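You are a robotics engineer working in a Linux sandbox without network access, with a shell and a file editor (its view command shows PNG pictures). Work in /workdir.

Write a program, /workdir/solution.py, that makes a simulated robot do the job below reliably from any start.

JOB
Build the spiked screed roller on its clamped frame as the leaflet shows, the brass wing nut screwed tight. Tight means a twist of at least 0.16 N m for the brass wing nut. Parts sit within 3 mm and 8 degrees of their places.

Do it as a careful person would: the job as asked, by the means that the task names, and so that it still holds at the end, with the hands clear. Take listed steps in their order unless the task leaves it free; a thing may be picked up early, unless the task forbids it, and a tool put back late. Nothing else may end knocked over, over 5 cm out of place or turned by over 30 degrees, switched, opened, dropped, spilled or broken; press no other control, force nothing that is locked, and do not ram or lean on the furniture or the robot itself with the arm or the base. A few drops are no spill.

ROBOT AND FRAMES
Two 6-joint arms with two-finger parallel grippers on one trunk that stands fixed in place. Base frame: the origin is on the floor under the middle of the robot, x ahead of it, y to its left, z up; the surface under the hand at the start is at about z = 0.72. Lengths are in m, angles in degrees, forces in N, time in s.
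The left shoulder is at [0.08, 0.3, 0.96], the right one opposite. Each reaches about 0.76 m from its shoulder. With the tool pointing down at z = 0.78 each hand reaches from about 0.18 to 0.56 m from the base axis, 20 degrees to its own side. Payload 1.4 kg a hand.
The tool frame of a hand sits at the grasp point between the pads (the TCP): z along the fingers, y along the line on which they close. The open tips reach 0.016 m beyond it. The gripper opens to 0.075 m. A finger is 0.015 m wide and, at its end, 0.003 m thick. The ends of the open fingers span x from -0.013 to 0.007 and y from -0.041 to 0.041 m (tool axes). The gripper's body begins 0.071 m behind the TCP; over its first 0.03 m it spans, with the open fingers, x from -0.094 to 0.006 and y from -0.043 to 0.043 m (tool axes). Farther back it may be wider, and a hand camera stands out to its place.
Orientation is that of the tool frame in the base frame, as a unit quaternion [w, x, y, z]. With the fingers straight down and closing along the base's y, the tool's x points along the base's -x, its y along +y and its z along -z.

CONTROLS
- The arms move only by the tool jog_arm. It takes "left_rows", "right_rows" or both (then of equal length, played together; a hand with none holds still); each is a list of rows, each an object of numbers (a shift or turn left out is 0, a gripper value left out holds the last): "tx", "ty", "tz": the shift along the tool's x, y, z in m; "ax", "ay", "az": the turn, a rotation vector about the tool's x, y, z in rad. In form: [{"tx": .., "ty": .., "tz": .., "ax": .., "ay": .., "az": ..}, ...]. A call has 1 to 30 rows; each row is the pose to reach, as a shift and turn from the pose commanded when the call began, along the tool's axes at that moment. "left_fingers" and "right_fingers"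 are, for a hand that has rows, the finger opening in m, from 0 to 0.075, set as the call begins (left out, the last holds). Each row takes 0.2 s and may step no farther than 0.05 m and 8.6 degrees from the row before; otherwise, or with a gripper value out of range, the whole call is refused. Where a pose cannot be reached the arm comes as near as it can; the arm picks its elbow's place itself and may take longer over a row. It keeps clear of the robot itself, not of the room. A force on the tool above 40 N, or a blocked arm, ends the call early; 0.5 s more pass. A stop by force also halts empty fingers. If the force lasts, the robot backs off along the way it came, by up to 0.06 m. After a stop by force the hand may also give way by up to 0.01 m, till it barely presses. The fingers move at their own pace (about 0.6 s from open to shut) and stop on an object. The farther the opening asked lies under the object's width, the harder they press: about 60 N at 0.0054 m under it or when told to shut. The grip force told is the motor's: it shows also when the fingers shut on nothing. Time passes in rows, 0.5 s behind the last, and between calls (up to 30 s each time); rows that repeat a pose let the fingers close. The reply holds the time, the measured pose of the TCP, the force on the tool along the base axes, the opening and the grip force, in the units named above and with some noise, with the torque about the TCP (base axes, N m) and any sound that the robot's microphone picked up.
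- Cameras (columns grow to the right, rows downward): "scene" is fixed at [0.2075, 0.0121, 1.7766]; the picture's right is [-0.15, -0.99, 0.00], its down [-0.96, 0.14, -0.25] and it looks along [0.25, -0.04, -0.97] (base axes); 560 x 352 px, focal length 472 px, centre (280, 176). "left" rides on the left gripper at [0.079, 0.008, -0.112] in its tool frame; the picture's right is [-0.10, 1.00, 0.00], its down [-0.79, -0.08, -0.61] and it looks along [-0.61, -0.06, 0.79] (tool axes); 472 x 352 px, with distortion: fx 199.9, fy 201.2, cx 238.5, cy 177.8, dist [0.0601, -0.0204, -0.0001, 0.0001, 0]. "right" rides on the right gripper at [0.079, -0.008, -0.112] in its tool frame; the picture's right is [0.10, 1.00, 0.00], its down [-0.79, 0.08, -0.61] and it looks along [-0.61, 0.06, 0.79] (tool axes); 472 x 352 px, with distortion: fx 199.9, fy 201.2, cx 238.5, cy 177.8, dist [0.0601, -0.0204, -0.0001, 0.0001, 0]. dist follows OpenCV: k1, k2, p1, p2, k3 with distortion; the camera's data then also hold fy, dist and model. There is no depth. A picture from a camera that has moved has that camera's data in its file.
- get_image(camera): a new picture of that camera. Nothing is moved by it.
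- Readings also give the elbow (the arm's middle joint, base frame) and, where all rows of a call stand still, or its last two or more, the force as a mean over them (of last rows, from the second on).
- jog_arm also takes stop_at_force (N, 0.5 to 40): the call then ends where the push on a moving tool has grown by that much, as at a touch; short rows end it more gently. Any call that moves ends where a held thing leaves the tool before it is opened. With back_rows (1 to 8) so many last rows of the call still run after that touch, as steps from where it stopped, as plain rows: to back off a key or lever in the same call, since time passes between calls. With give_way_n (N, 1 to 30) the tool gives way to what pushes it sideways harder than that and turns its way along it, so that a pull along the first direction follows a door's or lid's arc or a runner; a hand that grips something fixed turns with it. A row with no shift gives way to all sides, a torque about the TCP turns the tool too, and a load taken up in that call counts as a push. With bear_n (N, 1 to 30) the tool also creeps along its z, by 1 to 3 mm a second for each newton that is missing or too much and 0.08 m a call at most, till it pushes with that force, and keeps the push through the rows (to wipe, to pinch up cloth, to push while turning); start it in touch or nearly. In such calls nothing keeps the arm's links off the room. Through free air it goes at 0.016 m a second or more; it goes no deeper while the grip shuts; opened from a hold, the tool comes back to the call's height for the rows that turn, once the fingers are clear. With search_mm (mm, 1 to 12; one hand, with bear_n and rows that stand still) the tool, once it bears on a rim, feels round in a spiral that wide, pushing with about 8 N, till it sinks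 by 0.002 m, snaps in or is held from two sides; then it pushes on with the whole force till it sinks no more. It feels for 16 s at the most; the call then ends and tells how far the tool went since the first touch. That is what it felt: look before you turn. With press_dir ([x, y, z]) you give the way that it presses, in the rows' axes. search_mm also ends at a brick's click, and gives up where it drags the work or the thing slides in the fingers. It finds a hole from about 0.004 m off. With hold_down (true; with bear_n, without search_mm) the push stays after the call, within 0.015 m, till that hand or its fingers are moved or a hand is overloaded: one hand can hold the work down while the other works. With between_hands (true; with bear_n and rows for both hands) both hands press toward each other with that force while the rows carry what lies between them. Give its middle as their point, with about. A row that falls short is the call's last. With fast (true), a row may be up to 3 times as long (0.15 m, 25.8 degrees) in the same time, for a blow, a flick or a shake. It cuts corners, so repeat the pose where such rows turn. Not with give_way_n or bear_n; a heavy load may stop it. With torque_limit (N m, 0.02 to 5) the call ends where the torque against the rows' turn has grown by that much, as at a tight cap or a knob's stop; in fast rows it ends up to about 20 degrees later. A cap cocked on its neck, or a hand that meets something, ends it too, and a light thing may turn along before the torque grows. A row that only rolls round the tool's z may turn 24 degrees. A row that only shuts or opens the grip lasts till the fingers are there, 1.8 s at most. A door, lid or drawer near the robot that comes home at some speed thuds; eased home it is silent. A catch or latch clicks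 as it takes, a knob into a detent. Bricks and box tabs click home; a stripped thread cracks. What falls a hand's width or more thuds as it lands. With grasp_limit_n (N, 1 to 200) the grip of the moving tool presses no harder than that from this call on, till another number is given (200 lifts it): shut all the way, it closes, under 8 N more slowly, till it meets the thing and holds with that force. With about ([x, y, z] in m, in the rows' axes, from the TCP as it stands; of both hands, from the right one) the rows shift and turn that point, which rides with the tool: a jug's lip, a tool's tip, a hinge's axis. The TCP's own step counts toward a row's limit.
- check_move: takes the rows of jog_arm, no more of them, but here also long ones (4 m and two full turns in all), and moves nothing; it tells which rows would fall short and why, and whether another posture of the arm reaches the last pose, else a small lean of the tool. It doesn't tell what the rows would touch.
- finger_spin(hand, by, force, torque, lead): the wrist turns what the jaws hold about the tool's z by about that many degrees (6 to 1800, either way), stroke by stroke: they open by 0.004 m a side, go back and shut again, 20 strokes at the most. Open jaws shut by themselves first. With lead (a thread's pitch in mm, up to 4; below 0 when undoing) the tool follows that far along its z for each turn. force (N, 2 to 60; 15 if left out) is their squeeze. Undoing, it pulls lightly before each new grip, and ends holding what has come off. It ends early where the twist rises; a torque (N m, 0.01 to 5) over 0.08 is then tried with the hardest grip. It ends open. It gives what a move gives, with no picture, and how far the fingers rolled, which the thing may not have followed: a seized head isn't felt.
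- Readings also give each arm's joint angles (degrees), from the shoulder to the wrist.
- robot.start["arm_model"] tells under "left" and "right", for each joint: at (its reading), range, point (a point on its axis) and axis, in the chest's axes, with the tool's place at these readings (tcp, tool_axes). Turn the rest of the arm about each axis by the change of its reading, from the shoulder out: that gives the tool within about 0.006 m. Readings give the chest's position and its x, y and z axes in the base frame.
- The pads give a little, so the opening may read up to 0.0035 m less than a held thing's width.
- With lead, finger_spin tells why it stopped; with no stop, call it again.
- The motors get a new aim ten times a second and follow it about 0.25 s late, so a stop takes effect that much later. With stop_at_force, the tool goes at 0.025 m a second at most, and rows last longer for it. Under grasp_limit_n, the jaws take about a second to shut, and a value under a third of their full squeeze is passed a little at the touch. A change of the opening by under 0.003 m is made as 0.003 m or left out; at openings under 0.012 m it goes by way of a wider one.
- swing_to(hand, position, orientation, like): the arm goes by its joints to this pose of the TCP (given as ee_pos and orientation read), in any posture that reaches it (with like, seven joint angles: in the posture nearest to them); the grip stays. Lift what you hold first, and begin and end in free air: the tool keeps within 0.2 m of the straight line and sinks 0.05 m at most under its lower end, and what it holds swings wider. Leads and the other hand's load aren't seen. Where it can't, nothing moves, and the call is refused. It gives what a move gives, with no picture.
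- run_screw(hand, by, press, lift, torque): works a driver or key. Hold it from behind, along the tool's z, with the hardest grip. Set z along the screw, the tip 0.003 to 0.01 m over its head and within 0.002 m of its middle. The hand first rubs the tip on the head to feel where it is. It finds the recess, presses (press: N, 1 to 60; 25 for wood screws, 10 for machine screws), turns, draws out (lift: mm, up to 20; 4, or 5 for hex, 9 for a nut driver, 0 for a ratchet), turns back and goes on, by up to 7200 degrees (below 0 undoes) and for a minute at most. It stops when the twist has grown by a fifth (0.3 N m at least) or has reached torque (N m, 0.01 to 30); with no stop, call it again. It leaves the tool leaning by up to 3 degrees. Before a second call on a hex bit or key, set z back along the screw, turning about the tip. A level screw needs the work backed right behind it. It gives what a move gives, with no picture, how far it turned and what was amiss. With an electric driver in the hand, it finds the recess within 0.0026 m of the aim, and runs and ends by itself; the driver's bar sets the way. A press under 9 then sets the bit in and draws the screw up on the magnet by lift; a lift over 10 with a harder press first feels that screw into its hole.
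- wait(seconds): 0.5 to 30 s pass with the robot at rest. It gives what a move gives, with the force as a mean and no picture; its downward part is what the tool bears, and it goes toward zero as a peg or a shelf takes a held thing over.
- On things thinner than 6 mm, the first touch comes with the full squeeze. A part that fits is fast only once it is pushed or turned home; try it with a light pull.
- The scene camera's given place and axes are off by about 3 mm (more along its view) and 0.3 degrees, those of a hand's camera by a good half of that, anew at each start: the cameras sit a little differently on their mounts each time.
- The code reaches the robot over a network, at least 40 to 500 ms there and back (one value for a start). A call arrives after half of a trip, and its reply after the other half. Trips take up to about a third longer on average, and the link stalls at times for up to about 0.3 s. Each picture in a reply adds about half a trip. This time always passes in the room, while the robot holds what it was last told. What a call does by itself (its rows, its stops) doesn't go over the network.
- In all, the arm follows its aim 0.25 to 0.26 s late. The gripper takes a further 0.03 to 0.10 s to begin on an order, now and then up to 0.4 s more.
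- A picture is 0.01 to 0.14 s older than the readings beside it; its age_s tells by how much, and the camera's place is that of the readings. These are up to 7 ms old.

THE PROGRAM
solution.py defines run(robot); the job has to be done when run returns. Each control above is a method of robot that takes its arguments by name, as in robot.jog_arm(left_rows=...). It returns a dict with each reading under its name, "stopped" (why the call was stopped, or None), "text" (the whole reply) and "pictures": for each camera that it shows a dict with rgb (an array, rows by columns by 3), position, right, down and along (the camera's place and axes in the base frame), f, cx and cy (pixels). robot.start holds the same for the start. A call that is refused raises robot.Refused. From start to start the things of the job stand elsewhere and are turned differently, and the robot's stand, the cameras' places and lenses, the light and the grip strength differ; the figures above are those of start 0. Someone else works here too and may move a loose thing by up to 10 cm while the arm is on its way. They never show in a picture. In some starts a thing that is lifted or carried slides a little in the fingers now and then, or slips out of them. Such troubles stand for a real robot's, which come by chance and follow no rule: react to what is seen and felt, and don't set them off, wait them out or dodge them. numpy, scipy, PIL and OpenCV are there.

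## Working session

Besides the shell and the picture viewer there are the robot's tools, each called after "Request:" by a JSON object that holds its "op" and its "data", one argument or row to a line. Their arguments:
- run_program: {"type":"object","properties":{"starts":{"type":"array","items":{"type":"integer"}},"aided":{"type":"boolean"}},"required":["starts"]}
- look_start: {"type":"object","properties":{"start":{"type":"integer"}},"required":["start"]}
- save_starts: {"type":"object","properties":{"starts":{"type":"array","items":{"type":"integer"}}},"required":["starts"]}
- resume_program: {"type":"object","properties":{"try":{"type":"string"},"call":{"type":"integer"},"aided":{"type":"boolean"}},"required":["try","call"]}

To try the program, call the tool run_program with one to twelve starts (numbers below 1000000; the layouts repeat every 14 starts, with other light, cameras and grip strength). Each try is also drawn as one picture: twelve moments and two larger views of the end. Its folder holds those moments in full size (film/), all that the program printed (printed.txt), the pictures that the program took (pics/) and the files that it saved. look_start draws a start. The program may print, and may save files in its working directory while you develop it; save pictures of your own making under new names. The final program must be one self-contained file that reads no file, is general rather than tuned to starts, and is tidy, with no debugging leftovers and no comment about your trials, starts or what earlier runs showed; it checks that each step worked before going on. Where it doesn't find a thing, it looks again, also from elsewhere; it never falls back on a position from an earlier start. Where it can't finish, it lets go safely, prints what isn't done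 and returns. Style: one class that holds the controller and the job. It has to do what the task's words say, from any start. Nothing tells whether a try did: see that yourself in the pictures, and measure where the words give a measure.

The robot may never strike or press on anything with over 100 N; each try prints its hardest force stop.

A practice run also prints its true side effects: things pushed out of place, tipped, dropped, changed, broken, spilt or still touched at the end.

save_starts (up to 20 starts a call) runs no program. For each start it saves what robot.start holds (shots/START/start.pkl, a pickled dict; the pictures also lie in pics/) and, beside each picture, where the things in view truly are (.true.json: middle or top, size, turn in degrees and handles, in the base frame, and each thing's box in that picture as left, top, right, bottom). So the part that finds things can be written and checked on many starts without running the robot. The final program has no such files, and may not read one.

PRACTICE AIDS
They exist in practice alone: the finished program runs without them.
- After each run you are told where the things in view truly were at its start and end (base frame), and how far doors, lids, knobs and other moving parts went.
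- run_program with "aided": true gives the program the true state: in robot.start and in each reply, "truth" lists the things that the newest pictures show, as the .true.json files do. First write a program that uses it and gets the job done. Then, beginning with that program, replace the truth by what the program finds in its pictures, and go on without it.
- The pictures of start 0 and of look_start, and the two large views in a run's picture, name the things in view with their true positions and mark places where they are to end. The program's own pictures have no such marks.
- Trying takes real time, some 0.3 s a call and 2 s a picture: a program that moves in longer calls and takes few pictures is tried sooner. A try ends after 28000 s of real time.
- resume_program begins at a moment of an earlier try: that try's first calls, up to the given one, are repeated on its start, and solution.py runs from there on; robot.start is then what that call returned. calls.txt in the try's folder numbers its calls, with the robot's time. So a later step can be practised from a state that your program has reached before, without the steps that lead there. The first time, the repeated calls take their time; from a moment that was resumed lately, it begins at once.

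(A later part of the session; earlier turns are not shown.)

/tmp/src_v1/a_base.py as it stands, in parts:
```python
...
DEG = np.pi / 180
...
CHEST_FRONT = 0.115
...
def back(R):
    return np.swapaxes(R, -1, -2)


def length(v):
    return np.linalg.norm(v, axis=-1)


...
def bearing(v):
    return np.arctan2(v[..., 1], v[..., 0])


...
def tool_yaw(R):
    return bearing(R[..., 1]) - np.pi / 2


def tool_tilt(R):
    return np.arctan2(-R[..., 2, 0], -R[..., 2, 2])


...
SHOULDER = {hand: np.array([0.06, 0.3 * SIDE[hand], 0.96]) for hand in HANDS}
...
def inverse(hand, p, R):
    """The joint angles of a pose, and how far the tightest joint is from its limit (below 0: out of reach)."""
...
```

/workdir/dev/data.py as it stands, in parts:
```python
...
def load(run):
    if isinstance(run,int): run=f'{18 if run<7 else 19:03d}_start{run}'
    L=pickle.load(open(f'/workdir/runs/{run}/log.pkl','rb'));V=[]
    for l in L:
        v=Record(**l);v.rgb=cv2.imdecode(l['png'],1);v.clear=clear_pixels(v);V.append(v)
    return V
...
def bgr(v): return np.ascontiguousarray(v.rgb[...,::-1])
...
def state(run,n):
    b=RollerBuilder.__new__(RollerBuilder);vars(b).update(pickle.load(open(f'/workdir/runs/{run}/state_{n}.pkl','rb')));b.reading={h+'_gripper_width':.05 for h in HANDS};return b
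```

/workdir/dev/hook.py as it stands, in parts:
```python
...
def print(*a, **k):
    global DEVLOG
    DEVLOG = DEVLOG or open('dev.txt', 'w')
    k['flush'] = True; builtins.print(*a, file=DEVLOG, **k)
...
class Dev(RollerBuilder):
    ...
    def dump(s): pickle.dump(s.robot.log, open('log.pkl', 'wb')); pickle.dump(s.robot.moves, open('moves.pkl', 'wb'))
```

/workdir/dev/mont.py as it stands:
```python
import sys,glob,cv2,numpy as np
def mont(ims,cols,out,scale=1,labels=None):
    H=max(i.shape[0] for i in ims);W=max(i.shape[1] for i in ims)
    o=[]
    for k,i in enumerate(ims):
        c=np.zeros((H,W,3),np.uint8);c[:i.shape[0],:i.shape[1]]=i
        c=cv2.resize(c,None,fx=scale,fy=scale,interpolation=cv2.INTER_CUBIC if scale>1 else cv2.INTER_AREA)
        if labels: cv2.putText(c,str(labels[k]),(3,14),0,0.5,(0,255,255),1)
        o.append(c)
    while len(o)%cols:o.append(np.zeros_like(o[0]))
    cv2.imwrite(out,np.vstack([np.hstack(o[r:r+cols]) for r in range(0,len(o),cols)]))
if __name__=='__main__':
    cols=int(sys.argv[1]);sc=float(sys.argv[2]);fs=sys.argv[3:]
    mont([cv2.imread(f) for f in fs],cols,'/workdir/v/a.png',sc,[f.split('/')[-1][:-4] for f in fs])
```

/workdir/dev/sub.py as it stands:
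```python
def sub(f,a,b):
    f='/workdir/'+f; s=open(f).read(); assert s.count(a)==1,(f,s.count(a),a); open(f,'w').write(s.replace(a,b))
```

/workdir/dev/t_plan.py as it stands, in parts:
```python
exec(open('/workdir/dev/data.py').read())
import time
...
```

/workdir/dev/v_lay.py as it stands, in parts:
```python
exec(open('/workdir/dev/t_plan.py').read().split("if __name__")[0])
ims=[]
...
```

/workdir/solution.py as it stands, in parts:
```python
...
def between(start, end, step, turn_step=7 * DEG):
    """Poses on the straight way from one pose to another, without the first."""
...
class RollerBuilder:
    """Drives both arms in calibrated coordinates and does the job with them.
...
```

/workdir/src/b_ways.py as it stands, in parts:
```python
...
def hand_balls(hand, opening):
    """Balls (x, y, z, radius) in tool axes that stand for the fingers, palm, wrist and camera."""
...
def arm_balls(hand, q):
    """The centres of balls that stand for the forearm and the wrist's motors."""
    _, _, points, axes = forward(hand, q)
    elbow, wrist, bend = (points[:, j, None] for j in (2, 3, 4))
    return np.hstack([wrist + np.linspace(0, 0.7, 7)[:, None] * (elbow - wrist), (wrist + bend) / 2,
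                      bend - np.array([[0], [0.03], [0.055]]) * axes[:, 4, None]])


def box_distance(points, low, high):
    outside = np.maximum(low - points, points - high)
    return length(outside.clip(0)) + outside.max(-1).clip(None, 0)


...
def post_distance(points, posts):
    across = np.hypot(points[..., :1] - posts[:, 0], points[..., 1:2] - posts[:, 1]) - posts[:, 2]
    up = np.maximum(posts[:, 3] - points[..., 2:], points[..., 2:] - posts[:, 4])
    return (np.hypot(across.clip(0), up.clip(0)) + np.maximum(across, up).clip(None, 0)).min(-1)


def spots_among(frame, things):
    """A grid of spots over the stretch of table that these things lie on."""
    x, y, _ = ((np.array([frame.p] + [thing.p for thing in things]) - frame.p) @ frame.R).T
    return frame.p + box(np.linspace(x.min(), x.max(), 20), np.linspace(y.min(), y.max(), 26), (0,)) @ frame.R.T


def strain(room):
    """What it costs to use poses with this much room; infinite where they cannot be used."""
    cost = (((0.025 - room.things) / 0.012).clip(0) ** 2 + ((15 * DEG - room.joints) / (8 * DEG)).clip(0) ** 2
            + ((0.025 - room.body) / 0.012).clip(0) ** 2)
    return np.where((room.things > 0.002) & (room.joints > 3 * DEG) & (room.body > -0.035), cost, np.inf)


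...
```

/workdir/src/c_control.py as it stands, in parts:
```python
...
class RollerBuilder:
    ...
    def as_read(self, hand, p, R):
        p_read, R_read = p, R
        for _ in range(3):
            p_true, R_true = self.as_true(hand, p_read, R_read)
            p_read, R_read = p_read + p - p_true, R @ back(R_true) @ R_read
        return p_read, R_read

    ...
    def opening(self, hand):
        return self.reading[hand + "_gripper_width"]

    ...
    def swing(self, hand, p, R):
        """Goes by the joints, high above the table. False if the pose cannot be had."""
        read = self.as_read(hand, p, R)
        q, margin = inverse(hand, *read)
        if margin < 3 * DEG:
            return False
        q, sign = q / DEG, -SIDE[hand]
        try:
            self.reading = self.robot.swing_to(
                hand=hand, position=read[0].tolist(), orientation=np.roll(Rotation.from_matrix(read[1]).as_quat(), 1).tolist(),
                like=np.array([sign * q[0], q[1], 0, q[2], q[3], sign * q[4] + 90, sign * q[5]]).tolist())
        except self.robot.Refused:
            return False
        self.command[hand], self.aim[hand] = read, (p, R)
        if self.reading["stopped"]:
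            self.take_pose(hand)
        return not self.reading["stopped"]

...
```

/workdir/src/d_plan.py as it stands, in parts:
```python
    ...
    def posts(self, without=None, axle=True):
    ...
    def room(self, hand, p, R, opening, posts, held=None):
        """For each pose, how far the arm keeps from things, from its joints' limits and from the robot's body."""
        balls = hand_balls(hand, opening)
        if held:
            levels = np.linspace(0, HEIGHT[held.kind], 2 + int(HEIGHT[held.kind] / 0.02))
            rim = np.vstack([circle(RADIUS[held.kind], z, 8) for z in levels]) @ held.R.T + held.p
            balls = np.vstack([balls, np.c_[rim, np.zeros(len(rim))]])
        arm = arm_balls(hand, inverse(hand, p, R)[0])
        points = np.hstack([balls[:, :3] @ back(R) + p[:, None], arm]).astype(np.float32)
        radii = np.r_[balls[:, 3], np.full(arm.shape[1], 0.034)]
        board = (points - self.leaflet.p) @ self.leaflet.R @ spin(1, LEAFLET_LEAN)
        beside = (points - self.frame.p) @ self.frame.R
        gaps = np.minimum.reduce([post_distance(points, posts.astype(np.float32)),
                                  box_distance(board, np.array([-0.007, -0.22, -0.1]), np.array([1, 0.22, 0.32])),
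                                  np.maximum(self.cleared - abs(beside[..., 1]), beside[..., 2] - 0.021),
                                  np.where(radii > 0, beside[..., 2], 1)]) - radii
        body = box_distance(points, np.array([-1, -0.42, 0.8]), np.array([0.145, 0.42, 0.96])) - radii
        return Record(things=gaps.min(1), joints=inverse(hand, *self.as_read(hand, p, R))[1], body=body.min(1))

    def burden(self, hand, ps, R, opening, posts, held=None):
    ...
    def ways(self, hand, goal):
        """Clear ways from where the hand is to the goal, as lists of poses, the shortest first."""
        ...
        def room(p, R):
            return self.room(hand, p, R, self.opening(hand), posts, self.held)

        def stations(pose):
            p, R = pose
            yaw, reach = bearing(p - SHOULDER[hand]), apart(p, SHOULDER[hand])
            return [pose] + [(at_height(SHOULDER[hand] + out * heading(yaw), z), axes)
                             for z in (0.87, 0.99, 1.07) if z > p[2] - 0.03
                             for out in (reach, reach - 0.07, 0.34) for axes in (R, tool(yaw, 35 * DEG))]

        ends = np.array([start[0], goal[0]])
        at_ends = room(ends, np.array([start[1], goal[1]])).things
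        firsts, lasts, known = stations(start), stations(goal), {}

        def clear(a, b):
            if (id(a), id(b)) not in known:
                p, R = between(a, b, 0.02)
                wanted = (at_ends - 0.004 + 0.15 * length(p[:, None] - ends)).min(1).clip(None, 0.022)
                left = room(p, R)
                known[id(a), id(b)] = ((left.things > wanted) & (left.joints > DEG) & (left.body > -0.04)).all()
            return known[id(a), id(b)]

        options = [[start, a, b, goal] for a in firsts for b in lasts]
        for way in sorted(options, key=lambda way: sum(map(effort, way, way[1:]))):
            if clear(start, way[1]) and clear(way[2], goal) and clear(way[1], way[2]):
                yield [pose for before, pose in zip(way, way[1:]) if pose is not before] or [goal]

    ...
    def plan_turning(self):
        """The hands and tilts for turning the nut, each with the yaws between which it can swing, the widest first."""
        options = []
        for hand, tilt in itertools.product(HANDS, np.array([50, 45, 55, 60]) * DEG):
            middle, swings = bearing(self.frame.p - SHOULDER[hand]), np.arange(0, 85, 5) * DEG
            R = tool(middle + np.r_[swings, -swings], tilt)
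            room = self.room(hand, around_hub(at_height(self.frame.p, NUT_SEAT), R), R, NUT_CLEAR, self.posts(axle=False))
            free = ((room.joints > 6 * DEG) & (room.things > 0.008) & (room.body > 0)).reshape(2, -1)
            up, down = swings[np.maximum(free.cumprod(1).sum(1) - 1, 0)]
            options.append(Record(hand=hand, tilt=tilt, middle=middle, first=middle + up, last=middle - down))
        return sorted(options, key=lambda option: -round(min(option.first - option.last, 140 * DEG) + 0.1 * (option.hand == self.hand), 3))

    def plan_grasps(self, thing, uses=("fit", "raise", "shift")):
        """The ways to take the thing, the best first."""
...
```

```bash
cd /workdir && cat > /tmp/e.py <<'EOF'
import sys; sys.path.insert(0,'/workdir/dev')
from sub import sub
sub('src/d_plan.py', '''        body = box_distance(points, np.array([-1, -0.42, 0.8]), np.array([0.145, 0.42, 0.96])) - radii
        return Record(things=gaps.min(1), joints=inverse(hand, *self.as_read(hand, p, R))[1], body=body.min(1))
''', '''        read = self.as_read(hand, p, R)
        body = body_distance(points + (read[0] - p)[:, None]) - radii
        return Record(things=gaps.min(1), joints=inverse(hand, *read)[1], body=body.min(1))
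''')
sub('src/b_ways.py', '''def spots_among(''', '''def body_distance(points):
    """How far points are from the space about its stand, chest and shoulders that the robot keeps its hands out of."""
    return np.minimum.reduce([box_distance(points, np.array([-1, -0.434, 0]), np.array([0.168, 0.434, 0.855])),
                              box_distance(points, np.array([-1, -0.3, 0]), np.array([CHEST_FRONT, 0.3, 0.96])),
                              post_distance(points, np.array([(*p[:2], 0.06, 0, 1.018) for p in SHOULDER.values()]))])


def spots_among(''')
sub('src/b_ways.py', '''((0.025 - room.body) / 0.012).clip(0) ** 2)''', '''((0.016 - room.body) / 0.008).clip(0) ** 2)''')
sub('src/b_ways.py', '''(room.body > -0.035)''', '''(room.body > -0.01)''')
sub('src/d_plan.py', '''        at_ends = room(ends, np.array([start[1], goal[1]])).things
''', '''        at_ends = room(ends, np.array([start[1], goal[1]]))
''')
sub('src/d_plan.py', '''                wanted = (at_ends - 0.004 + 0.15 * length(p[:, None] - ends)).min(1).clip(None, 0.022)
                left = room(p, R)
                known[id(a), id(b)] = ((left.things > wanted) & (left.joints > DEG) & (left.body > -0.04)).all()
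''', '''                left, gain = room(p, R), 0.15 * length(p[:, None] - ends) - 0.004
                known[id(a), id(b)] = ((left.things > (at_ends.things + gain).min(1).clip(None, 0.022)) & (left.joints > DEG)
                                       & (left.body > (at_ends.body + gain).min(1).clip(None, 0.012))).all()
''')
sub('src/d_plan.py', '''(room.body > 0))''', '''(room.body > 0.01))''')
EOF
python /tmp/e.py; cat > /tmp/t.py <<'EOF'
exec(open('/workdir/dev/data.py').read())
D=pickle.load(open('runs/054_start0/checks.pkl','rb'))
D=[d for d in D if 'every row' in d[4] or 'row 2: the arm would meet' in d[4]]
bad=np.array(['every row' not in d[4] for d in D]);P=np.array([d[0] for d in D]);R=np.array([d[1] for d in D]);q=np.array([d[2] for d in D])
for op in (.075,):
  balls=hand_balls('right',op);arm=arm_balls('right',q)
  pts=np.hstack([balls[:,:3]@back(R)+P[:,None],arm]);rad=np.r_[balls[:,3],np.full(arm.shape[1],.034)]
  m=(body_distance(pts)-rad).min(1)
  print([('%.3f'%lo,int((~bad)[s].sum()),int(bad[s].sum())) for lo in np.arange(-.03,.04,.005) for s in [(m>=lo)&(m<lo+.005)]])
b=state('053_start29',935)
th=[t for t in b.loose if t.kind=='collar'][0]
P=b.plan_grasps(th);print(len(P))
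for r in (0,1,3,7,15,31,63,127):
    if r<len(P):
        g=P[r];ps=np.array([g.view,g.ready,g.p]);R=np.array([g.R]*3);room=b.room(g.hand,ps,R,g.opening,b.posts(th))
        print(r,g.hand,g.use,'cost %.1f yaw %.0f tilt %.0f'%(g.cost,tool_yaw(g.R)/DEG,tool_tilt(g.R)/DEG),room.body*1000,(inverse(g.hand,ps,R)[0]/DEG).round().tolist())
EOF
python /tmp/t.py; cat dev/t_plan.py; ls /tmp/world*
```

```text
[('-0.030', 6, 44), ('-0.025', 5, 51), ('-0.020', 3, 44), ('-0.015', 11, 44), ('-0.010', 10, 27), ('-0.005', 32, 23), ('0.000', 46, 8), ('0.005', 55, 2), ('0.010', 55, 0), ('0.015', 64, 1), ('0.020', 63, 0), ('0.025', 83, 0), ('0.030', 63, 0), ('0.035', 60, 0), ('0.040', 59, 0)]
160
0 right fit cost 1.7 yaw 40 tilt 45 [15.81 38.64 38.51] [[25.0, -5.0, 163.0, -22.0, -11.0, -11.0], [27.0, 20.0, 159.0, -43.0, -9.0, -10.0], [27.0, 30.0, 159.0, -52.0, -9.0, -10.0]]
1 right fit cost 1.8 yaw 40 tilt 40 [19.16 41.8  41.7 ] [[26.0, -4.0, 158.0, -13.0, -9.0, -11.0], [27.0, 18.0, 155.0, -32.0, -8.0, -10.0], [27.0, 26.0, 155.0, -40.0, -8.0, -10.0]]
3 right fit cost 2.1 yaw 60 tilt 45 [65.97 81.   82.14] [[14.0, 0.0, 155.0, -10.0, -30.0, -36.0], [19.0, 20.0, 154.0, -31.0, -27.0, -31.0], [19.0, 29.0, 154.0, -40.0, -27.0, -31.0]]
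7 right fit cost 2.7 yaw 30 tilt 35 [ 9.57 29.65 29.57] [[31.0, -3.0, 153.0, -5.0, 0.0, 1.0], [31.0, 18.0, 150.0, -23.0, 0.0, 1.0], [31.0, 25.0, 150.0, -30.0, 0.0, 1.0]]
15 right fit cost 3.5 yaw -60 tilt 35 [51.7  65.67 65.61] [[47.0, 28.0, 111.0, 54.0, 33.0, 111.0], [42.0, 33.0, 117.0, 38.0, 34.0, 105.0], [42.0, 37.0, 118.0, 33.0, 34.0, 105.0]]
31 right fit cost 4.2 yaw -60 tilt 40 [47.41 62.77 62.71] [[50.0, 30.0, 108.0, 57.0, 37.0, 115.0], [45.0, 36.0, 115.0, 42.0, 38.0, 109.0], [45.0, 40.0, 115.0, 37.0, 38.0, 109.0]]
63 right fit cost 5.2 yaw -60 tilt 45 [91.5  75.94 60.37] [[37.0, 26.0, 117.0, 44.0, 45.0, 100.0], [42.0, 36.0, 116.0, 39.0, 44.0, 107.0], [47.0, 43.0, 113.0, 41.0, 42.0, 114.0]]
127 right fit cost 14.2 yaw -240 tilt -20 [42.1  57.23 72.62] [[56.0, 33.0, 106.0, 50.0, 18.0, -62.0], [52.0, 39.0, 113.0, 37.0, 18.0, -67.0], [47.0, 41.0, 116.0, 29.0, 19.0, -72.0]]
exec(open('/workdir/dev/data.py').read())
import time
def world(i):
    b=RollerBuilder.__new__(RollerBuilder);vars(b).update(pickle.load(open(f'/tmp/world{i}.pkl','rb')));b.bare_spots=spots_among(b.frame,b.loose);b.chance=np.random.default_rng(0);return b
def go(b,hand,pose):
    w=next(b.ways(hand,pose),None)
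    b.aim[hand]=pose
    return '!' if w is None else ''
if __name__=='__main__':
  for i in map(int,sys.argv[1:]):
    b=world(i);t=time.time();out=[]
    for kind in ORDER:
        for k in range(6):
            G=sorted((g for t_ in b.loose if t_.kind==kind for g in b.plan_grasps(t_)[:1]),key=lambda g:g.cost)
            if not G or G[0].cost>18:
                D=[d for t_ in b.loose if t_.kind==kind for d in b.plan_drags(t_)[:1]]
                if D and (not G or D[0].cost<G[0].cost):
                    d=D[0];h=d.hand;s=''
                    if b.hand not in (None,h): s+=go(b,b.hand,PARKED[b.hand])
                    b.hand=h;b.reading[h+'_gripper_width']=0;s+=go(b,h,(d.view,d.R));b.aim[h]=(d.view+d.onward,d.R);d.thing.p=d.thing.p+d.onward
                    out.append(s+'%s%s[DRAG %s tilt %.0f ysl %.1f]%.0f'%(kind[:2],h[0].upper(),(d.onward[:2]*1000).round(),np.arccos(-d.R[2,2])/DEG,d.R[2,1],d.cost));continue
            if not G:
                th=[t_ for t_ in b.loose if t_.kind==kind][0];out.append('%s NONE %s'%(kind,((th.p-b.frame.p)@b.frame.R*1000)[:2].round()));b.loose.remove(next(t_ for t_ in b.loose if t_ is th)) if False else None
                b.loose=[t_ for t_ in b.loose if t_ is not th];break
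            g=G[0];h=g.hand;s=''
            if b.hand not in (None,h): s+=go(b,b.hand,PARKED[b.hand])
            b.hand=h;b.reading[h+'_gripper_width']=g.opening;s+=go(b,h,(g.view,g.R))
            b.loose=[t_ for t_ in b.loose if t_ is not g.thing];b.held=g.held;b.reading[h+'_gripper_width']=g.width
            s+='%s%s%s%.0f/%.0f'%(kind[:2],h[0].upper(),'' if g.use=='fit' else '['+g.use+']',tool_tilt(g.R)/DEG,g.cost)
            if g.use=='fit':
                f=b.plan_fitting(h,g.held)
                if f: s+=go(b,h,(at_height(b.frame.p,TIP+.025)-f.R@g.held.p,f.R))
                else: s+='NOFIT'
                b.held=None;out.append(s);break
            O=b.plan_set_down(h,g.held,g.use=='raise')
            if not O: out.append(s+'NODOWN');b.held=None;break
            s+=go(b,h,(O[0].p+.06*Z,O[0].R))+'>%.0f'%O[0].cost;b.loose.append(O[0].lands);b.held=None;out.append(s)
        b.built.append(kind)
    print(i,'%.0fs'%(time.time()-t),' '.join(out),flush=True)
/tmp/world.pkl
/tmp/world0.pkl
/tmp/world1.pkl
/tmp/world10.pkl
/tmp/world11.pkl
/tmp/world12.pkl
/tmp/world13.pkl
/tmp/world2.pkl
/tmp/world3.pkl
/tmp/world4.pkl
/tmp/world5.pkl
/tmp/world6.pkl
/tmp/world7.pkl
/tmp/world8.pkl
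/tmp/world9.pkl
```

```bash
cd /workdir && sed -i 's/np.array(\[-1, -0.3, 0\]), np.array(\[CHEST_FRONT, 0.3, 0.96\])/np.array([-1, -0.2, 0]), np.array([CHEST_FRONT, 0.2, 0.96])/' src/b_ways.py && python /tmp/t.py | head -1; (python dev/t_plan.py 0 1 2 3 4 5 6 > /tmp/o1.txt & python dev/t_plan.py 7 8 9 10 11 12 13 > /tmp/o2.txt; wait); cat /tmp/o1.txt /tmp/o2.txt
```

```text
[('-0.030', 7, 44), ('-0.025', 5, 53), ('-0.020', 3, 44), ('-0.015', 11, 45), ('-0.010', 10, 28), ('-0.005', 31, 23), ('0.000', 47, 8), ('0.005', 56, 2), ('0.010', 54, 0), ('0.015', 63, 1), ('0.020', 62, 0), ('0.025', 86, 0), ('0.030', 63, 0), ('0.035', 60, 0), ('0.040', 59, 0)]
0 59s diR45/4 coR45/1 riR45/3 riR45/2 riR45/2 riR45/1 riR45/1 riL30/1 riL35/1 riL50/4 diL45/1 coR20/1 nuR[shift]-20/14>0 nuR[raise]-10/1>2 nuR40/2
1 66s diR45/3 coR45/1 riR45/3 riR45/2 riR45/2 riR45/1 riR45/1 riR45/1 riR45/2 riL45/2 diR20/1 coR30/1 nuR[raise]-10/1>2 nuR40/2
2 64s diR45/4 coR45/7 riR45/3 riR45/2 riR45/2 riR45/1 riR45/1 riL30/1 riL30/1 riL45/1 diL30/1 !coL30/1 nuL[raise]-20/7>2 nuL30/2
3 60s diR45/4 coR45/0 riR45/3 riR45/2 riR40/2 riR45/2 riR35/2 riL40/2 riL45/1 riR45/3 diR40/1 coR45/1 nuR[raise]-20/10>3 nuR40/2
4 62s diL45/4 coL45/1 riL45/3 riL45/2 riL45/2 riL45/1 riL45/1 riL30/1 riL20/1 riL[DRAG [ 0. 42.] tilt 50 ysl -0.5]15 riL45/1 diL45/1 coL45/1 nuL[raise]-10/1>2 nuL30/2
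5 51s diR45/3 coR40/1 riR45/3 riR45/2 riR45/2 riR45/1 riR45/1 riL35/2 riL45/1 riL45/2 diL45/1 coR20/1 nuL[shift]50/18>2 nuL[raise]-10/1>2 nuL45/2
6 50s diR45/4 coR45/1 riR45/3 riR45/2 riR45/2 riR45/1 riL45/1 riL45/1 riL45/1 riL45/3 diL35/1 coL35/1 nuR[raise]-10/2>2 nuR40/2
7 54s diR45/4 coR45/0 riR45/3 riR45/2 riR45/2 riR45/1 riR45/1 riR45/1 riL50/4 riL50/4 diR[DRAG [ -2. -50.] tilt 50 ysl 0.5]17 diR40/1 coR35/1 nuR[raise]-10/4>2 nuR35/2
8 73s diR45/3 coR45/4 riR45/3 riR45/2 riR45/2 riR45/1 riR45/1 riR30/1 riR10/1 riR45/3 diR45/1 coR45/1 nuR[shift]-20/14>1 nuR[raise]-10/1>2 nuR35/2
9 69s diR45/4 coR45/1 riR45/3 riR45/2 riR45/2 riR45/1 riL45/1 riL40/1 riL45/1 riL45/1 diR50/4 coR45/1 nuR[raise]-10/1>2 nuR45/2
10 61s diR45/4 coR40/0 riR45/3 riR45/2 riR45/2 riR45/1 riR45/1 riR45/1 riL30/1 riL30/1 diL30/1 coL30/1 nuR[raise]-10/4>2 nuR40/2
11 74s diR45/3 coR45/1 riR45/3 riR45/2 riR45/2 riR45/1 riR45/1 riR35/1 riR45/2 riR45/1 diR20/1 coR20/1 !nuR[shift]30/14>0 nuR[raise]-10/1>2 nuR35/2
12 75s diR45/4 coR45/1 riR45/3 riR45/2 riR45/2 riR45/1 riR45/1 riR30/1 riR10/2 riR50/3 diL45/3 coL[DRAG [59. 92.] tilt 50 ysl -0.5]22 coL40/0 nuR[DRAG [-53.  26.] tilt 35 ysl 0.4]23 nuR[shift]-10/15>1 nuR[raise]-10/1>2 nuR30/2
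13 48s diR45/4 coR45/1 riR45/3 riR45/2 riR45/2 riR45/1 riL45/1 riL45/1 riL35/1 riL45/2 diL30/1 coL45/1 nuL[shift]45/13>1 nuL[raise]-10/1>2 nuL40/2
```

```bash
cd /workdir && cat > /tmp/t.py <<'EOF'
src=open('/workdir/dev/t_plan.py').read().replace("    b.aim[hand]=pose\n","""    if w is None:
        for nm,(p,R) in (('from',b.aim[hand]),('to',pose)):
            r=b.room(hand,p[None],R[None],b.opening(hand),b.posts(),b.held);print(nm,hand,p,tool_yaw(R)/DEG,tool_tilt(R)/DEG,vars(r),inverse(hand,p,R)[0]/DEG)
        pickle.dump((vars(b),hand,pose),open('/tmp/noway%s.pkl'%sys.argv[1],'wb'))
    b.aim[hand]=pose
""")
exec(src)
EOF
python /tmp/t.py 2 > /tmp/o1.txt & python /tmp/t.py 11; wait; cat /tmp/o1.txt
```

```text
from right [ 0.41 -0.1   0.98] 30.51953274968164 20.000000000000007 {'things': array([0.03]), 'joints': array([0.45]), 'body': array([0.19])} [29.85 19.31 82.07 58.62 -0.23 -0.63]
to right [ 0.45 -0.19  0.82] -24.87756161565579 29.999999999999996 {'things': array([0.02]), 'joints': array([1.13]), 'body': array([0.14])} [ 19.49  26.17 112.45  18.95  20.46  40.26]
11 77s diR45/3 coR45/1 riR45/3 riR45/2 riR45/2 riR45/1 riR45/1 riR35/1 riR45/2 riR45/1 diR20/1 coR20/1 !nuR[shift]30/14>0 nuR[raise]-10/1>2 nuR35/2
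from left [0.45 0.05 0.98] -29.740478685866556 29.999999999999996 {'things': array([0.03]), 'joints': array([0.69]), 'body': array([0.2])} [-32.32  24.88  76.84  48.3   -1.29  -2.23]
to left [ 0.49 -0.05  0.82] -10.000000000000002 29.999999999999996 {'things': array([0.02]), 'joints': array([0.86]), 'body': array([0.18])} [-42.03  55.2   62.29  36.44 -15.38 -28.45]
2 62s diR45/4 coR45/7 riR45/3 riR45/2 riR45/2 riR45/1 riR45/1 riL30/1 riL30/1 riL45/1 diL30/1 !coL30/1 nuL[raise]-20/7>2 nuL30/2
```

```bash
cd /workdir && cat > /tmp/e.py <<'EOF'
import sys; sys.path.insert(0,'/workdir/dev')
from sub import sub
sub('src/d_plan.py', '''        def clear(a, b):
            if (id(a), id(b)) not in known:
                p, R = between(a, b, 0.02)
                left, gain = room(p, R), 0.15 * length(p[:, None] - ends) - 0.004
                known[id(a), id(b)] = ((left.things > (at_ends.things + gain).min(1).clip(None, 0.022)) & (left.joints > DEG)
                                       & (left.body > (at_ends.body + gain).min(1).clip(None, 0.012))).all()
            return known[id(a), id(b)]

        options = [[start, a, b, goal] for a in firsts for b in lasts]
        for way in sorted(options, key=lambda way: sum(map(effort, way, way[1:]))):
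            if clear(start, way[1]) and clear(way[2], goal) and clear(way[1], way[2]):
''', '''        def clear(a, b, gap):
            if (id(a), id(b)) not in known:
                p, R = between(a, b, 0.02)
                known[id(a), id(b)] = room(p, R), 0.15 * length(p[:, None] - ends) - 0.004
            left, gain = known[id(a), id(b)]
            return ((left.things > (at_ends.things + gain).min(1).clip(None, gap)) & (left.joints > DEG)
                    & (left.body > (at_ends.body + gain).min(1).clip(None, gap - 0.01))).all()

        options = sorted(([start, a, b, goal] for a in firsts for b in lasts), key=lambda way: sum(map(effort, way, way[1:])))
        for gap, way in itertools.product((0.022, 0.012), options):
            if clear(start, way[1], gap) and clear(way[2], goal, gap) and clear(way[1], way[2], gap):
''')
EOF
python /tmp/e.py; cat > /tmp/t2.py <<'EOF'
exec(open('/workdir/dev/data.py').read())
for i in (2,11):
    v,hand,pose=pickle.load(open('/tmp/noway%s.pkl'%i,'rb'));b=RollerBuilder.__new__(RollerBuilder);vars(b).update(v)
    print(next(b.ways(hand,pose),None))
EOF
python /tmp/t2.py; sed -i 's/^DROPS = .*/DROPS = (1,)/' dev/tail5.py && cat src/*.py dev/hook.py dev/tail5.py > solution.py && python -m py_compile solution.py
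```

```text
[(array([ 0.43, -0.01,  0.99]), array([[-0.85,  0.17,  0.49],
       [ 0.15,  0.98, -0.09],
       [-0.5 ,  0.  , -0.87]])), (array([ 0.49, -0.05,  0.82]), array([[-0.85,  0.17,  0.49],
       [ 0.15,  0.98, -0.09],
       [-0.5 ,  0.  , -0.87]]))]
[(array([ 0.45, -0.19,  0.99]), array([[-0.79,  0.42,  0.45],
       [ 0.36,  0.91, -0.21],
       [-0.5 ,  0.  , -0.87]])), (array([ 0.45, -0.19,  0.82]), array([[-0.79,  0.42,  0.45],
       [ 0.36,  0.91, -0.21],
       [-0.5 ,  0.  , -0.87]]))]
```

Request:
{"op": "run_program", "data": {
  "starts": [40],
  "aided": true
}}

```text
start 40: the program ran to its end; ended at 2524 s after 1895 calls; force stops 0; side effects: none; picture: runs/055_start40/film.png
truly, at the start (base frame, m): six-sided core middle [0.409, -0.333, 0.798], turned -142.0 degrees; spike ring middle [0.276, -0.126, 0.728], turned -67.0 degrees; spike ring middle [0.501, 0.037, 0.728], turned -25.0 degrees; spike ring middle [0.532, 0.138, 0.728], turned -85.0 degrees; spike ring middle [0.46, 0.207, 0.728], turned 7.0 degrees; spike ring middle [0.689, -0.011, 0.728], turned 147.0 degrees; spike ring middle [0.626, -0.156, 0.728], turned -40.0 degrees; spike ring middle [0.408, -0.021, 0.728], turned 17.0 degrees; end disc middle [0.356, -0.26, 0.726], turned -155.0 degrees; end disc middle [0.227, -0.209, 0.726], turned 45.0 degrees; steel collar middle [0.172, -0.146, 0.725], turned -42.0 degrees; brass wing nut middle [0.522, -0.294, 0.728], turned -92.0 degrees; peg block middle [0.409, -0.333, 0.74], turned -142.0 degrees; short walnut block middle [0.578, 0.235, 0.73], turned -136.0 degrees; roller leaflet middle [0.62, -0.393, 0.853], turned -135.0 degrees; oak sample middle [0.207, -0.455, 0.728], turned -48.0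 degrees
truly, at the end (base frame, m): spike ring middle [0.394, -0.112, 0.782], turned -120.0 degrees; spike ring middle [0.394, -0.112, 0.814], turned 0.0 degrees; spike ring middle [0.394, -0.112, 0.798], turned -60.0 degrees; spike ring middle [0.394, -0.112, 0.845], turned -60.0 degrees; spike ring middle [0.394, -0.112, 0.829], turned 0.0 degrees; spike ring middle [0.394, -0.112, 0.893], turned 119.0 degrees; spike ring middle [0.394, -0.112, 0.861], turned 0.0 degrees; spike ring middle [0.394, -0.112, 0.877], turned -60.0 degrees; end disc middle [0.395, -0.112, 0.768], turned -86.0 degrees; end disc middle [0.394, -0.112, 0.908], turned -25.0 degrees; steel collar middle [0.394, -0.112, 0.919], turned -41.0 degrees; brass wing nut middle [0.511, -0.304, 0.728], turned -97.0 degrees; walnut sample middle [0.161, -0.515, 0.728], turned -47.0 degrees; oak sample middle [0.207, -0.455, 0.728], turned -48.0 degrees; blue mailer left lid wing middle [0.076, -0.572, 0.721], turned to 0.0 degrees (shut 90.0, open 0.0); mailer leaflet middle [0.182, -0.818, 0.853], turned -135.0 degrees
truly, parts that move: blue mailer left lid wing turns from 90 (shut) to 0 (open) degrees: 0 at the start, 0 to 0 on the way, 0 at the end
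```

```bash
cd /workdir; sed -n '/DROP core/,/SEATED core.*core/p' runs/055_start40/dev.txt | grep -v -E "searched|checkpoint|NOT SEATED" | cut -c1-200; echo ...; sed -n '/approach collar/,$p' runs/055_start40/dev.txt | grep -v -E "searched|checkpoint|NOT SEATED" | cut -c1-190 | head -90
```

```text
[129 154s] DROP core [ 386.  -221.   895.7]
  HEARD 130 thud
Setback: a move was stopped: dropped
[229 233s]    truth core {(0.386, -0.222, 0.784): 0} found [(array([ 386.9, -222.4,  784. ]), np.True_, 5.1, 0.49)]
[232 268s] approach core right fit yaw -46 tilt 35 cost 1.1 [ 386.9 -222.4  720. ]
[233 268s] locate True score 0.47/0.47 moved [1. 0. 0.] vs truth [1.9 0.5 0. ] tilt 0/0 dyaw -1
[242 277s] picked close look 0.48 [ 0.  -0.6  0.7] widths [0.0194] lead [ 0.3 -0.6  0. ]
[246 282s] held ['0.74'] change [-0.  -1.2  0.6] [ 0.  -0.   0.5] vs truth [ 1.4 -0.8 -0.1] tilt 1/1 dyaw -1
[249 290s] sweep core right [-0.4  1.2 -7.7] yaw 30 off 0 tilt 35 axle 0.39 at -0.9
[259 308s] slid on *-16 t0.3,4.5 t-0.2,-2.6 to 0.7794 of 0.7783 in 10 calls
[264 312s] SEATED core [('0.54', array([ 0.6, -1. , -0.3]))] [(0.768, 'disc'), (0.838, 'core')]
...
[554 752s] approach collar right drag yaw -263 tilt 40 cost 19.2 [ 172.2 -147.1  720. ]
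[555 752s] locate True score 0.53/0.53 moved [5.1 3.  0. ] vs truth [4.  2.9 0. ] tilt 0/0
[560 762s] DRAGGED collar [51.1 -7.8  0. ] tilt 50 slant 0.5 [[-0.5, -0.6, 11.9], [45.0, -8.2, 1.6]]
[563 766s] approach collar right fit yaw -250 tilt 45 cost 1.6 [ 219.7 -150.2  720. ]
[564 766s] locate False score 0.49/0.49 moved [2.4 8.1 0. ] vs truth [2.6 0.8 0. ] tilt 0/0
  CHECK 568 left hand would fall short: row 25 (row 25: joint 6 at its end (1 is at the shoulder); short by 0.011 m and 188.0 degrees; another posture of the arm reaches the last pose)
  CHECK 569 left hand would fall short: row 25 (row 25: joint 6 at its end (1 is at the shoulder); short by 0.011 m and 188.0 degrees; another posture of the arm reaches the last pose)
  CHECK 570 left hand would fall short: row 25 (row 25: joint 6 at its end (1 is at the shoulder); short by 0.011 m and 188.0 degrees; another posture of the arm reaches the last pose)
  CHECK 571 left hand would fall short: row 25 (row 25: joint 6 at its end (1 is at the shoulder); short by 0.012 m and 188.0 degrees; another posture of the arm reaches the last pose)
  CHECK 572 left hand would fall short: row 23 (row 23: joint 6 at its end (1 is at the shoulder); short by 0.01 m and 191.0 degrees; another posture of the arm reaches the last pose)
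  CHECK 573 left hand would fall short: row 24 (row 24: joint 6 at its end (1 is at the shoulder); short by 0.01 m and 191.0 degrees; another posture of the arm reaches the last pose)
  CHECK 574 left hand would fall short: row 23 (row 23: joint 6 at its end (1 is at the shoulder); short by 0.021 m and 191.0 degrees; another posture of the arm reaches the last pose)
  CHECK 575 left hand would fall short: row 23 (row 23: joint 6 at its end (1 is at the shoulder); short by 0.019 m and 191.0 degrees; another posture of the arm reaches the last pose)
  CHECK 578 right hand would fall short: row 29, 30 (row 29: the arm would meet the robot's body; short by 0.021 m and 0.0 degrees; no clear posture reaches the last pose from here; it does 
  CHECK 579 right hand would fall short: row 29, 30 (row 29: the arm would meet the robot's body; short by 0.022 m and 0.0 degrees; no clear posture reaches the last pose from here; it does 
  CHECK 580 right hand would fall short: row 29, 30 (row 29: the arm would meet the robot's body; short by 0.02 m and 0.0 degrees; no clear posture reaches the last pose from here; it does w
  CHECK 581 right hand would fall short: row 29, 30 (row 29: the arm would meet the robot's body; short by 0.022 m and 0.0 degrees; no clear posture reaches the last pose from here; it does 
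  CHECK 582 right hand would fall short: row 28, 29 (row 28: the arm would meet the robot's body; short by 0.01 m and 0.0 degrees; no clear posture reaches the last pose from here; it does w
  CHECK 583 right hand would fall short: row 29, 30 (row 29: the arm would meet the robot's body; short by 0.009 m and 0.0 degrees; no clear posture reaches the last pose from here; it does 
  CHECK 584 right hand would fall short: row 29, 30 (row 29: the arm would meet the robot's body; short by 0.007 m and 0.0 degrees; no clear posture reaches the last pose from here; it does 
  CHECK 585 right hand would fall short: row 29, 30 (row 29: the arm would meet the robot's body; short by 0.012 m and 0.0 degrees; no clear posture reaches the last pose from here; it does 
  CHECK 586 right hand would fall short: row 28, 29, 30 (row 28: the arm would meet the robot's body; short by 0.005 m and 0.0 degrees; no clear posture reaches the last pose from here; it d
  CHECK 587 right hand would fall short: row 28, 29, 30 (row 28: the arm would meet the robot's body; short by 0.005 m and 0.0 degrees; no clear posture reaches the last pose from here; it d
  CHECK 588 right hand would fall short: row 28, 29, 30 (row 28: the arm would meet the robot's body; short by 0.005 m and 0.0 degrees; no clear posture reaches the last pose from here; it d
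  CHECK 589 right hand would fall short: row 28, 29, 30 (row 28: the arm would meet the robot's body; short by 0.007 m and 0.0 degrees; no clear posture reaches the last pose from here; it d
  CHECK 590 right hand would fall short: row 29, 30 (row 29: the arm would meet the robot's body; short by 0.013 m and 0.0 degrees; no clear posture reaches the last pose from here; it does 
  CHECK 591 right hand would fall short: row 29, 30 (row 29: the arm would meet the robot's body; short by 0.011 m and 0.0 degrees; no clear posture reaches the last pose from here; it does 
  CHECK 592 right hand would fall short: row 29, 30 (row 29: the arm would meet the robot's body; short by 0.012 m and 0.0 degrees; no clear posture reaches the last pose from here; it does 
  CHECK 593 right hand would fall short: row 29, 30 (row 29: the arm would meet the robot's body; short by 0.009 m and 0.0 degrees; no clear posture reaches the last pose from here; it does 
[595 780s] approach collar right fit yaw -50 tilt -10 cost 13.1 [ 211.3 -150.8  720. ]
[596 780s] locate True score 0.67/0.67 moved [ 3.3 -0.4  0. ] vs truth [ 0.5 -0.3  0. ] tilt 0/0
[603 788s] picked close look 0.75 [1.5 0.5 0. ] widths [0.0163] lead [-2.8 -0.5 -3.2]
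[607 791s] held ['0.36', '0.40'] change [ 0.   1.2 -1.8] [ 0.  0. -0.] vs truth [ 1.5  1.  -3.4] tilt 0/0
[611 800s] sweep collar right [ 5.3  0.3 -7.8] yaw -52 off -81 tilt -10 axle 0.08 at -0.9
[616 810s] slid on *-14 t3.8,2.6 t3.2,-1.8 to 0.9159 of 0.9140 in 5 calls
[627 820s] SEATED collar [('0.40', array([-0. ,  0.4, -0.4]))] [(0.908, 'disc'), (0.919, 'llar')]
[630 826s] approach nut right drag yaw -43 tilt 40 cost 22.0 [ 534.7 -294.   728. ]
[631 826s] locate True score 0.54/0.54 moved [2.  1.5 0. ] vs truth [ 3.6  3.  -0. ] tilt 90/90 dyaw 2
[636 838s] DRAGGED nut [-40.6  40.4   0. ] tilt 50 slant 0.5 [[-0.0, 0.1, 11.6], [-40.0, 39.5, -0.9]]
[639 842s] approach nut right shift yaw -98 tilt -20 cost 14.1 [ 496.6 -253.8  728. ]
[640 842s] locate False score 0.01/0.57 moved [49.1 36.8 -0. ] vs truth [ 1.6  2.2 -0. ] tilt 90/90 dyaw -3
[643 851s] approach nut right drag yaw 40 tilt 50 cost 21.5 [ 526.4 -307.4  728. ]
[644 851s] locate True score 0.55/0.55 moved [2.9 1.8 0. ] vs truth [ 3.1 -1.  -0. ] tilt 90/90 dyaw -3
[649 862s] DRAGGED nut [-45.3  41.3   0. ] tilt 50 slant 0.0 [[0.5, -0.3, 12.2], [-48.0, 41.5, -5.0]]
[652 869s] approach nut right shift yaw -95 tilt -20 cost 15.0 [ 482.1 -262.8  728. ]
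[653 869s] locate None score 0.01/0.26 moved [0. 0. 0.] vs truth [-32.9 -47.1  -0. ] tilt 90/90 dyaw -3
Setback: the nut is not where it was
[744 944s]    truth nut {(0.516, -0.3, 0.728): 90} found [(array([ 517.8, -299.2,  728. ]), np.False_, 5.7, 0.52)]
[747 953s] approach nut right drag yaw 40 tilt 50 cost 22.7 [ 528.3 -298.5  728. ]
[748 953s] locate True score 0.55/0.55 moved [1.7 1.2 0. ] vs truth [ 3.8  1.  -0. ] tilt 90/90 dyaw -4
[752 964s] DRAGGED nut [-47.2  32.6   0. ] tilt 50 slant 0.0 [[-0.3, 0.3, 12.1], [-49.4, 30.5, -4.0]]
[755 970s] approach nut right shift yaw -96 tilt -20 cost 15.1 [ 481.5 -263.8  728. ]
[756 970s] locate None score 0.01/0.25 moved [0. 0. 0.] vs truth [-29.2 -45.2   1. ] tilt 90/120 dyaw 1
Setback: the nut is not where it was
[853 1050s]    truth nut {(0.513, -0.298, 0.727): 120} found [(array([ 513.9, -297. ,  726.9]), np.False_, 4.2, 0.49)]
[856 1059s] approach nut right drag yaw 50 tilt 50 cost 21.9 [ 523.  -296.8  732.2]
[857 1059s] locate True score 0.57/0.57 moved [2.2 1.1 0. ] vs truth [ 3.7  1.2 -0.1] tilt 120/120 dyaw -1
[862 1069s] DRAGGED nut [-28.2  15.5   0. ] tilt 50 slant 0.0 [[0.2, -0.8, 11.5], [-31.8, 13.6, -4.9]]
[865 1078s] approach nut right shift yaw -98 tilt -10 cost 14.8 [ 495.4 -278.9  732.2]
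[866 1078s] locate False score 0.01/0.56 moved [18.1 36.  -4.2] vs truth [-0.1  1.1 -0. ] tilt 90/90 dyaw 3
[869 1086s] approach nut right drag yaw 40 tilt 50 cost 21.8 [ 528.6 -301.6  728. ]
[870 1086s] locate True score 0.58/0.58 moved [2.1 0.5 0. ] vs truth [ 3.2 -0.1 -0. ] tilt 90/90 dyaw 1
[874 1098s] DRAGGED nut [-62.7  49.3   0. ] tilt 50 slant 0.0 [[0.2, 0.3, 10.6], [-63.4, 49.6, -2.8]]
[877 1107s] approach nut right shift yaw -103 tilt -10 cost 15.1 [ 467.2 -250.6  728. ]
[878 1107s] locate False score 0.01/0.57 moved [36.4 71.1  0. ] vs truth [ 0.3  1.1 -0. ] tilt 90/90 dyaw 3
[881 1113s] approach nut right drag yaw -39 tilt 26 cost 21.3 [ 528.5 -301.9  728. ]
[882 1113s] locate True score 0.57/0.57 moved [1.6 1.  0. ] vs truth [ 2.6  1.3 -0. ] tilt 90/90 dyaw 2
[885 1124s] DRAGGED nut [-34.3  48.2   0. ] tilt 35 slant 0.4 [[0.2, -0.1, 13.5], [-34.2, 46.9, -2.8]]
[888 1128s] approach nut right shift yaw -101 tilt -20 cost 13.4 [ 496.  -253.9  728. ]
[889 1128s] locate False score 0.01/0.55 moved [40.4 40.6  0. ] vs truth [-0.4  0.6 -0. ] tilt 90/90 dyaw 3
[892 1137s] approach nut right drag yaw 40 tilt 50 cost 20.9 [ 528.2 -301.4  728. ]
[893 1137s] locate True score 0.57/0.57 moved [ 2.1 -0.3  0. ] vs truth [ 3.  -0.4 -0. ] tilt 90/90 dyaw 1
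[899 1148s] DRAGGED nut [-32.   19.3   0. ] tilt 50 slant 0.0 [[0.7, -0.4, 12.3], [-32.6, 16.9, -4.8]]
[902 1157s] approach nut right shift yaw -103 tilt -10 cost 14.9 [ 498.1 -281.   728. ]
[903 1157s] locate False score 0.01/0.55 moved [15.2 34.9  0. ] vs truth [ 0.7  1.5 -0. ] tilt 90/90 dyaw -2
[906 1166s] approach nut right drag yaw 40 tilt 50 cost 20.8 [ 528.7 -303.5  728. ]
[907 1166s] locate True score 0.58/0.58 moved [2.6 1.5 0. ] vs truth [ 2.7 -0.3 -0. ] tilt 90/90 dyaw -1
[911 1176s] DRAGGED nut [-32.6  20.6   0. ] tilt 50 slant 0.0 [[0.2, 0.4, 11.8], [-33.9, 21.2, -4.6]]
[914 1184s] approach nut right shift yaw -97 tilt -10 cost 15.2 [ 497.2 -280.1  728. ]
[915 1184s] locate False score 0.01/0.54 moved [17.9 34.7  0. ] vs truth [ 0.2  2.1 -0. ] tilt 90/90 dyaw 4
[918 1193s] approach nut right drag yaw 40 tilt 50 cost 21.7 [ 529.6 -301.9  728. ]
[919 1193s] locate True score 0.58/0.58 moved [1.3 1.1 0. ] vs truth [ 3.  -0.2 -0. ] tilt 90/90 dyaw 1
[923 1204s] DRAGGED nut [-46.4   6.7   0. ] tilt 50 slant 0.0 [[-0.4, -0.2, 11.4], [-47.8, 7.0, -5.8]]
[926 1211s] approach nut right shift yaw -87 tilt -5 cost 16.0 [ 483.5 -293.5  728. ]
[927 1211s] locate False score 0.02/0.55 moved [11.3 44.6  0. ] vs truth [ 0.5  1.1 -0. ] tilt 90/90 dyaw -1
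[930 1218s] approach nut right drag yaw -39 tilt 26 cost 21.2 [ 528.5 -302.7  728. ]
[931 1218s] locate True score 0.55/0.55 moved [0.1 3.7 0. ] vs truth [ 1.5  3.6 -0. ] tilt 90/90 dyaw 2
[934 1228s] DRAGGED nut [-34.5  48.2   0. ] tilt 35 slant 0.4 [[0.1, -0.3, 10.2], [-34.9, 48.6, -5.6]]
[937 1232s] approach nut right shift yaw -102 tilt -20 cost 13.4 [ 496.5 -251.7  728. ]
[938 1232s] locate False score 0.01/0.57 moved [50.7 35.7  4.2] vs truth [ 0.3  0.9 -0.1] tilt 120/120 dyaw 1
```

```bash
cd /workdir && cat > /tmp/t.py <<'EOF'
exec(open('/workdir/dev/data.py').read())
V={v.n:v for v in load('055_start40') if v.n in (631,640,644,653,748,882)}
ims=[]
for n,v in V.items():
    im=np.ascontiguousarray(bgr(v)[::-1,::-1]);cv2.putText(im,str(n),(3,14),0,.5,(0,255,255));ims.append(im)
cv2.imwrite('v/a.png',np.vstack([np.hstack(ims[:3]),np.hstack(ims[3:])]))
b=state('055_start40',627);th=[t for t in b.loose if t.kind=='nut'][0]
print('frame',b.frame.p,bearing(b.frame.R[:,0])/DEG,'nut in frame',(th.p-b.frame.p)@b.frame.R,'axis',bearing(th.R[:,2])/DEG,th.R,'leaflet',(b.leaflet.p-b.frame.p)@b.frame.R)
EOF
python /tmp/t.py; grep -E "DRAGGED|drag" -A1 runs/050*/dev.txt runs/049*/dev.txt | cut -c1-200 | head -20
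```

```text
frame [ 0.4  -0.11  0.72] -44.39685778091967 nut in frame [ 0.23 -0.03  0.01] axis 178.5699765610972 [[-0.02  0.   -1.  ]
 [-1.   -0.    0.02]
 [ 0.    1.    0.  ]] leaflet [ 0.26 -0.04  0.  ]
runs/050_start8/dev.txt:[516 771s] approach nut right drag yaw -7 tilt 40 cost 21.9 [ 560.9 -217.8  728. ]
runs/050_start8/dev.txt-[517 771s] locate True score 0.53/0.53 moved [-0.4 -0.5  0. ] vs truth [ 1.2 -2.2 -0. ] tilt 90/90 dyaw -1
runs/050_start8/dev.txt:[521 782s] DRAGGED nut [-45.9  40.7   0. ] tilt 50 slant -0.5 [[0.2, -0.5, 12.7], [-46.3, 39.5, -5.2]]
runs/050_start8/dev.txt-[524 788s] approach nut right shift yaw -257 tilt -20 cost 13.2 [ 514.6 -177.6  728. ]
--
runs/049_start7/dev.txt:[413 610s] approach disc right drag yaw 37 tilt 40 cost 17.1 [630.1 -82.8 720. ]
runs/049_start7/dev.txt-[414 610s] locate True score 0.68/0.68 moved [-1.1 -0.9  0. ] vs truth [-1.5 -1.7  0. ] tilt 0/0
runs/049_start7/dev.txt:[418 620s] DRAGGED disc [ -1.7 -49.5   0. ] tilt 50 slant 0.5 [[0.5, -0.3, 12.9], [-2.7, -47.1, -0.9]]
runs/049_start7/dev.txt-[421 624s] approach disc right fit yaw 20 tilt 40 cost 0.7 [ 628.2 -133.7  720. ]
```

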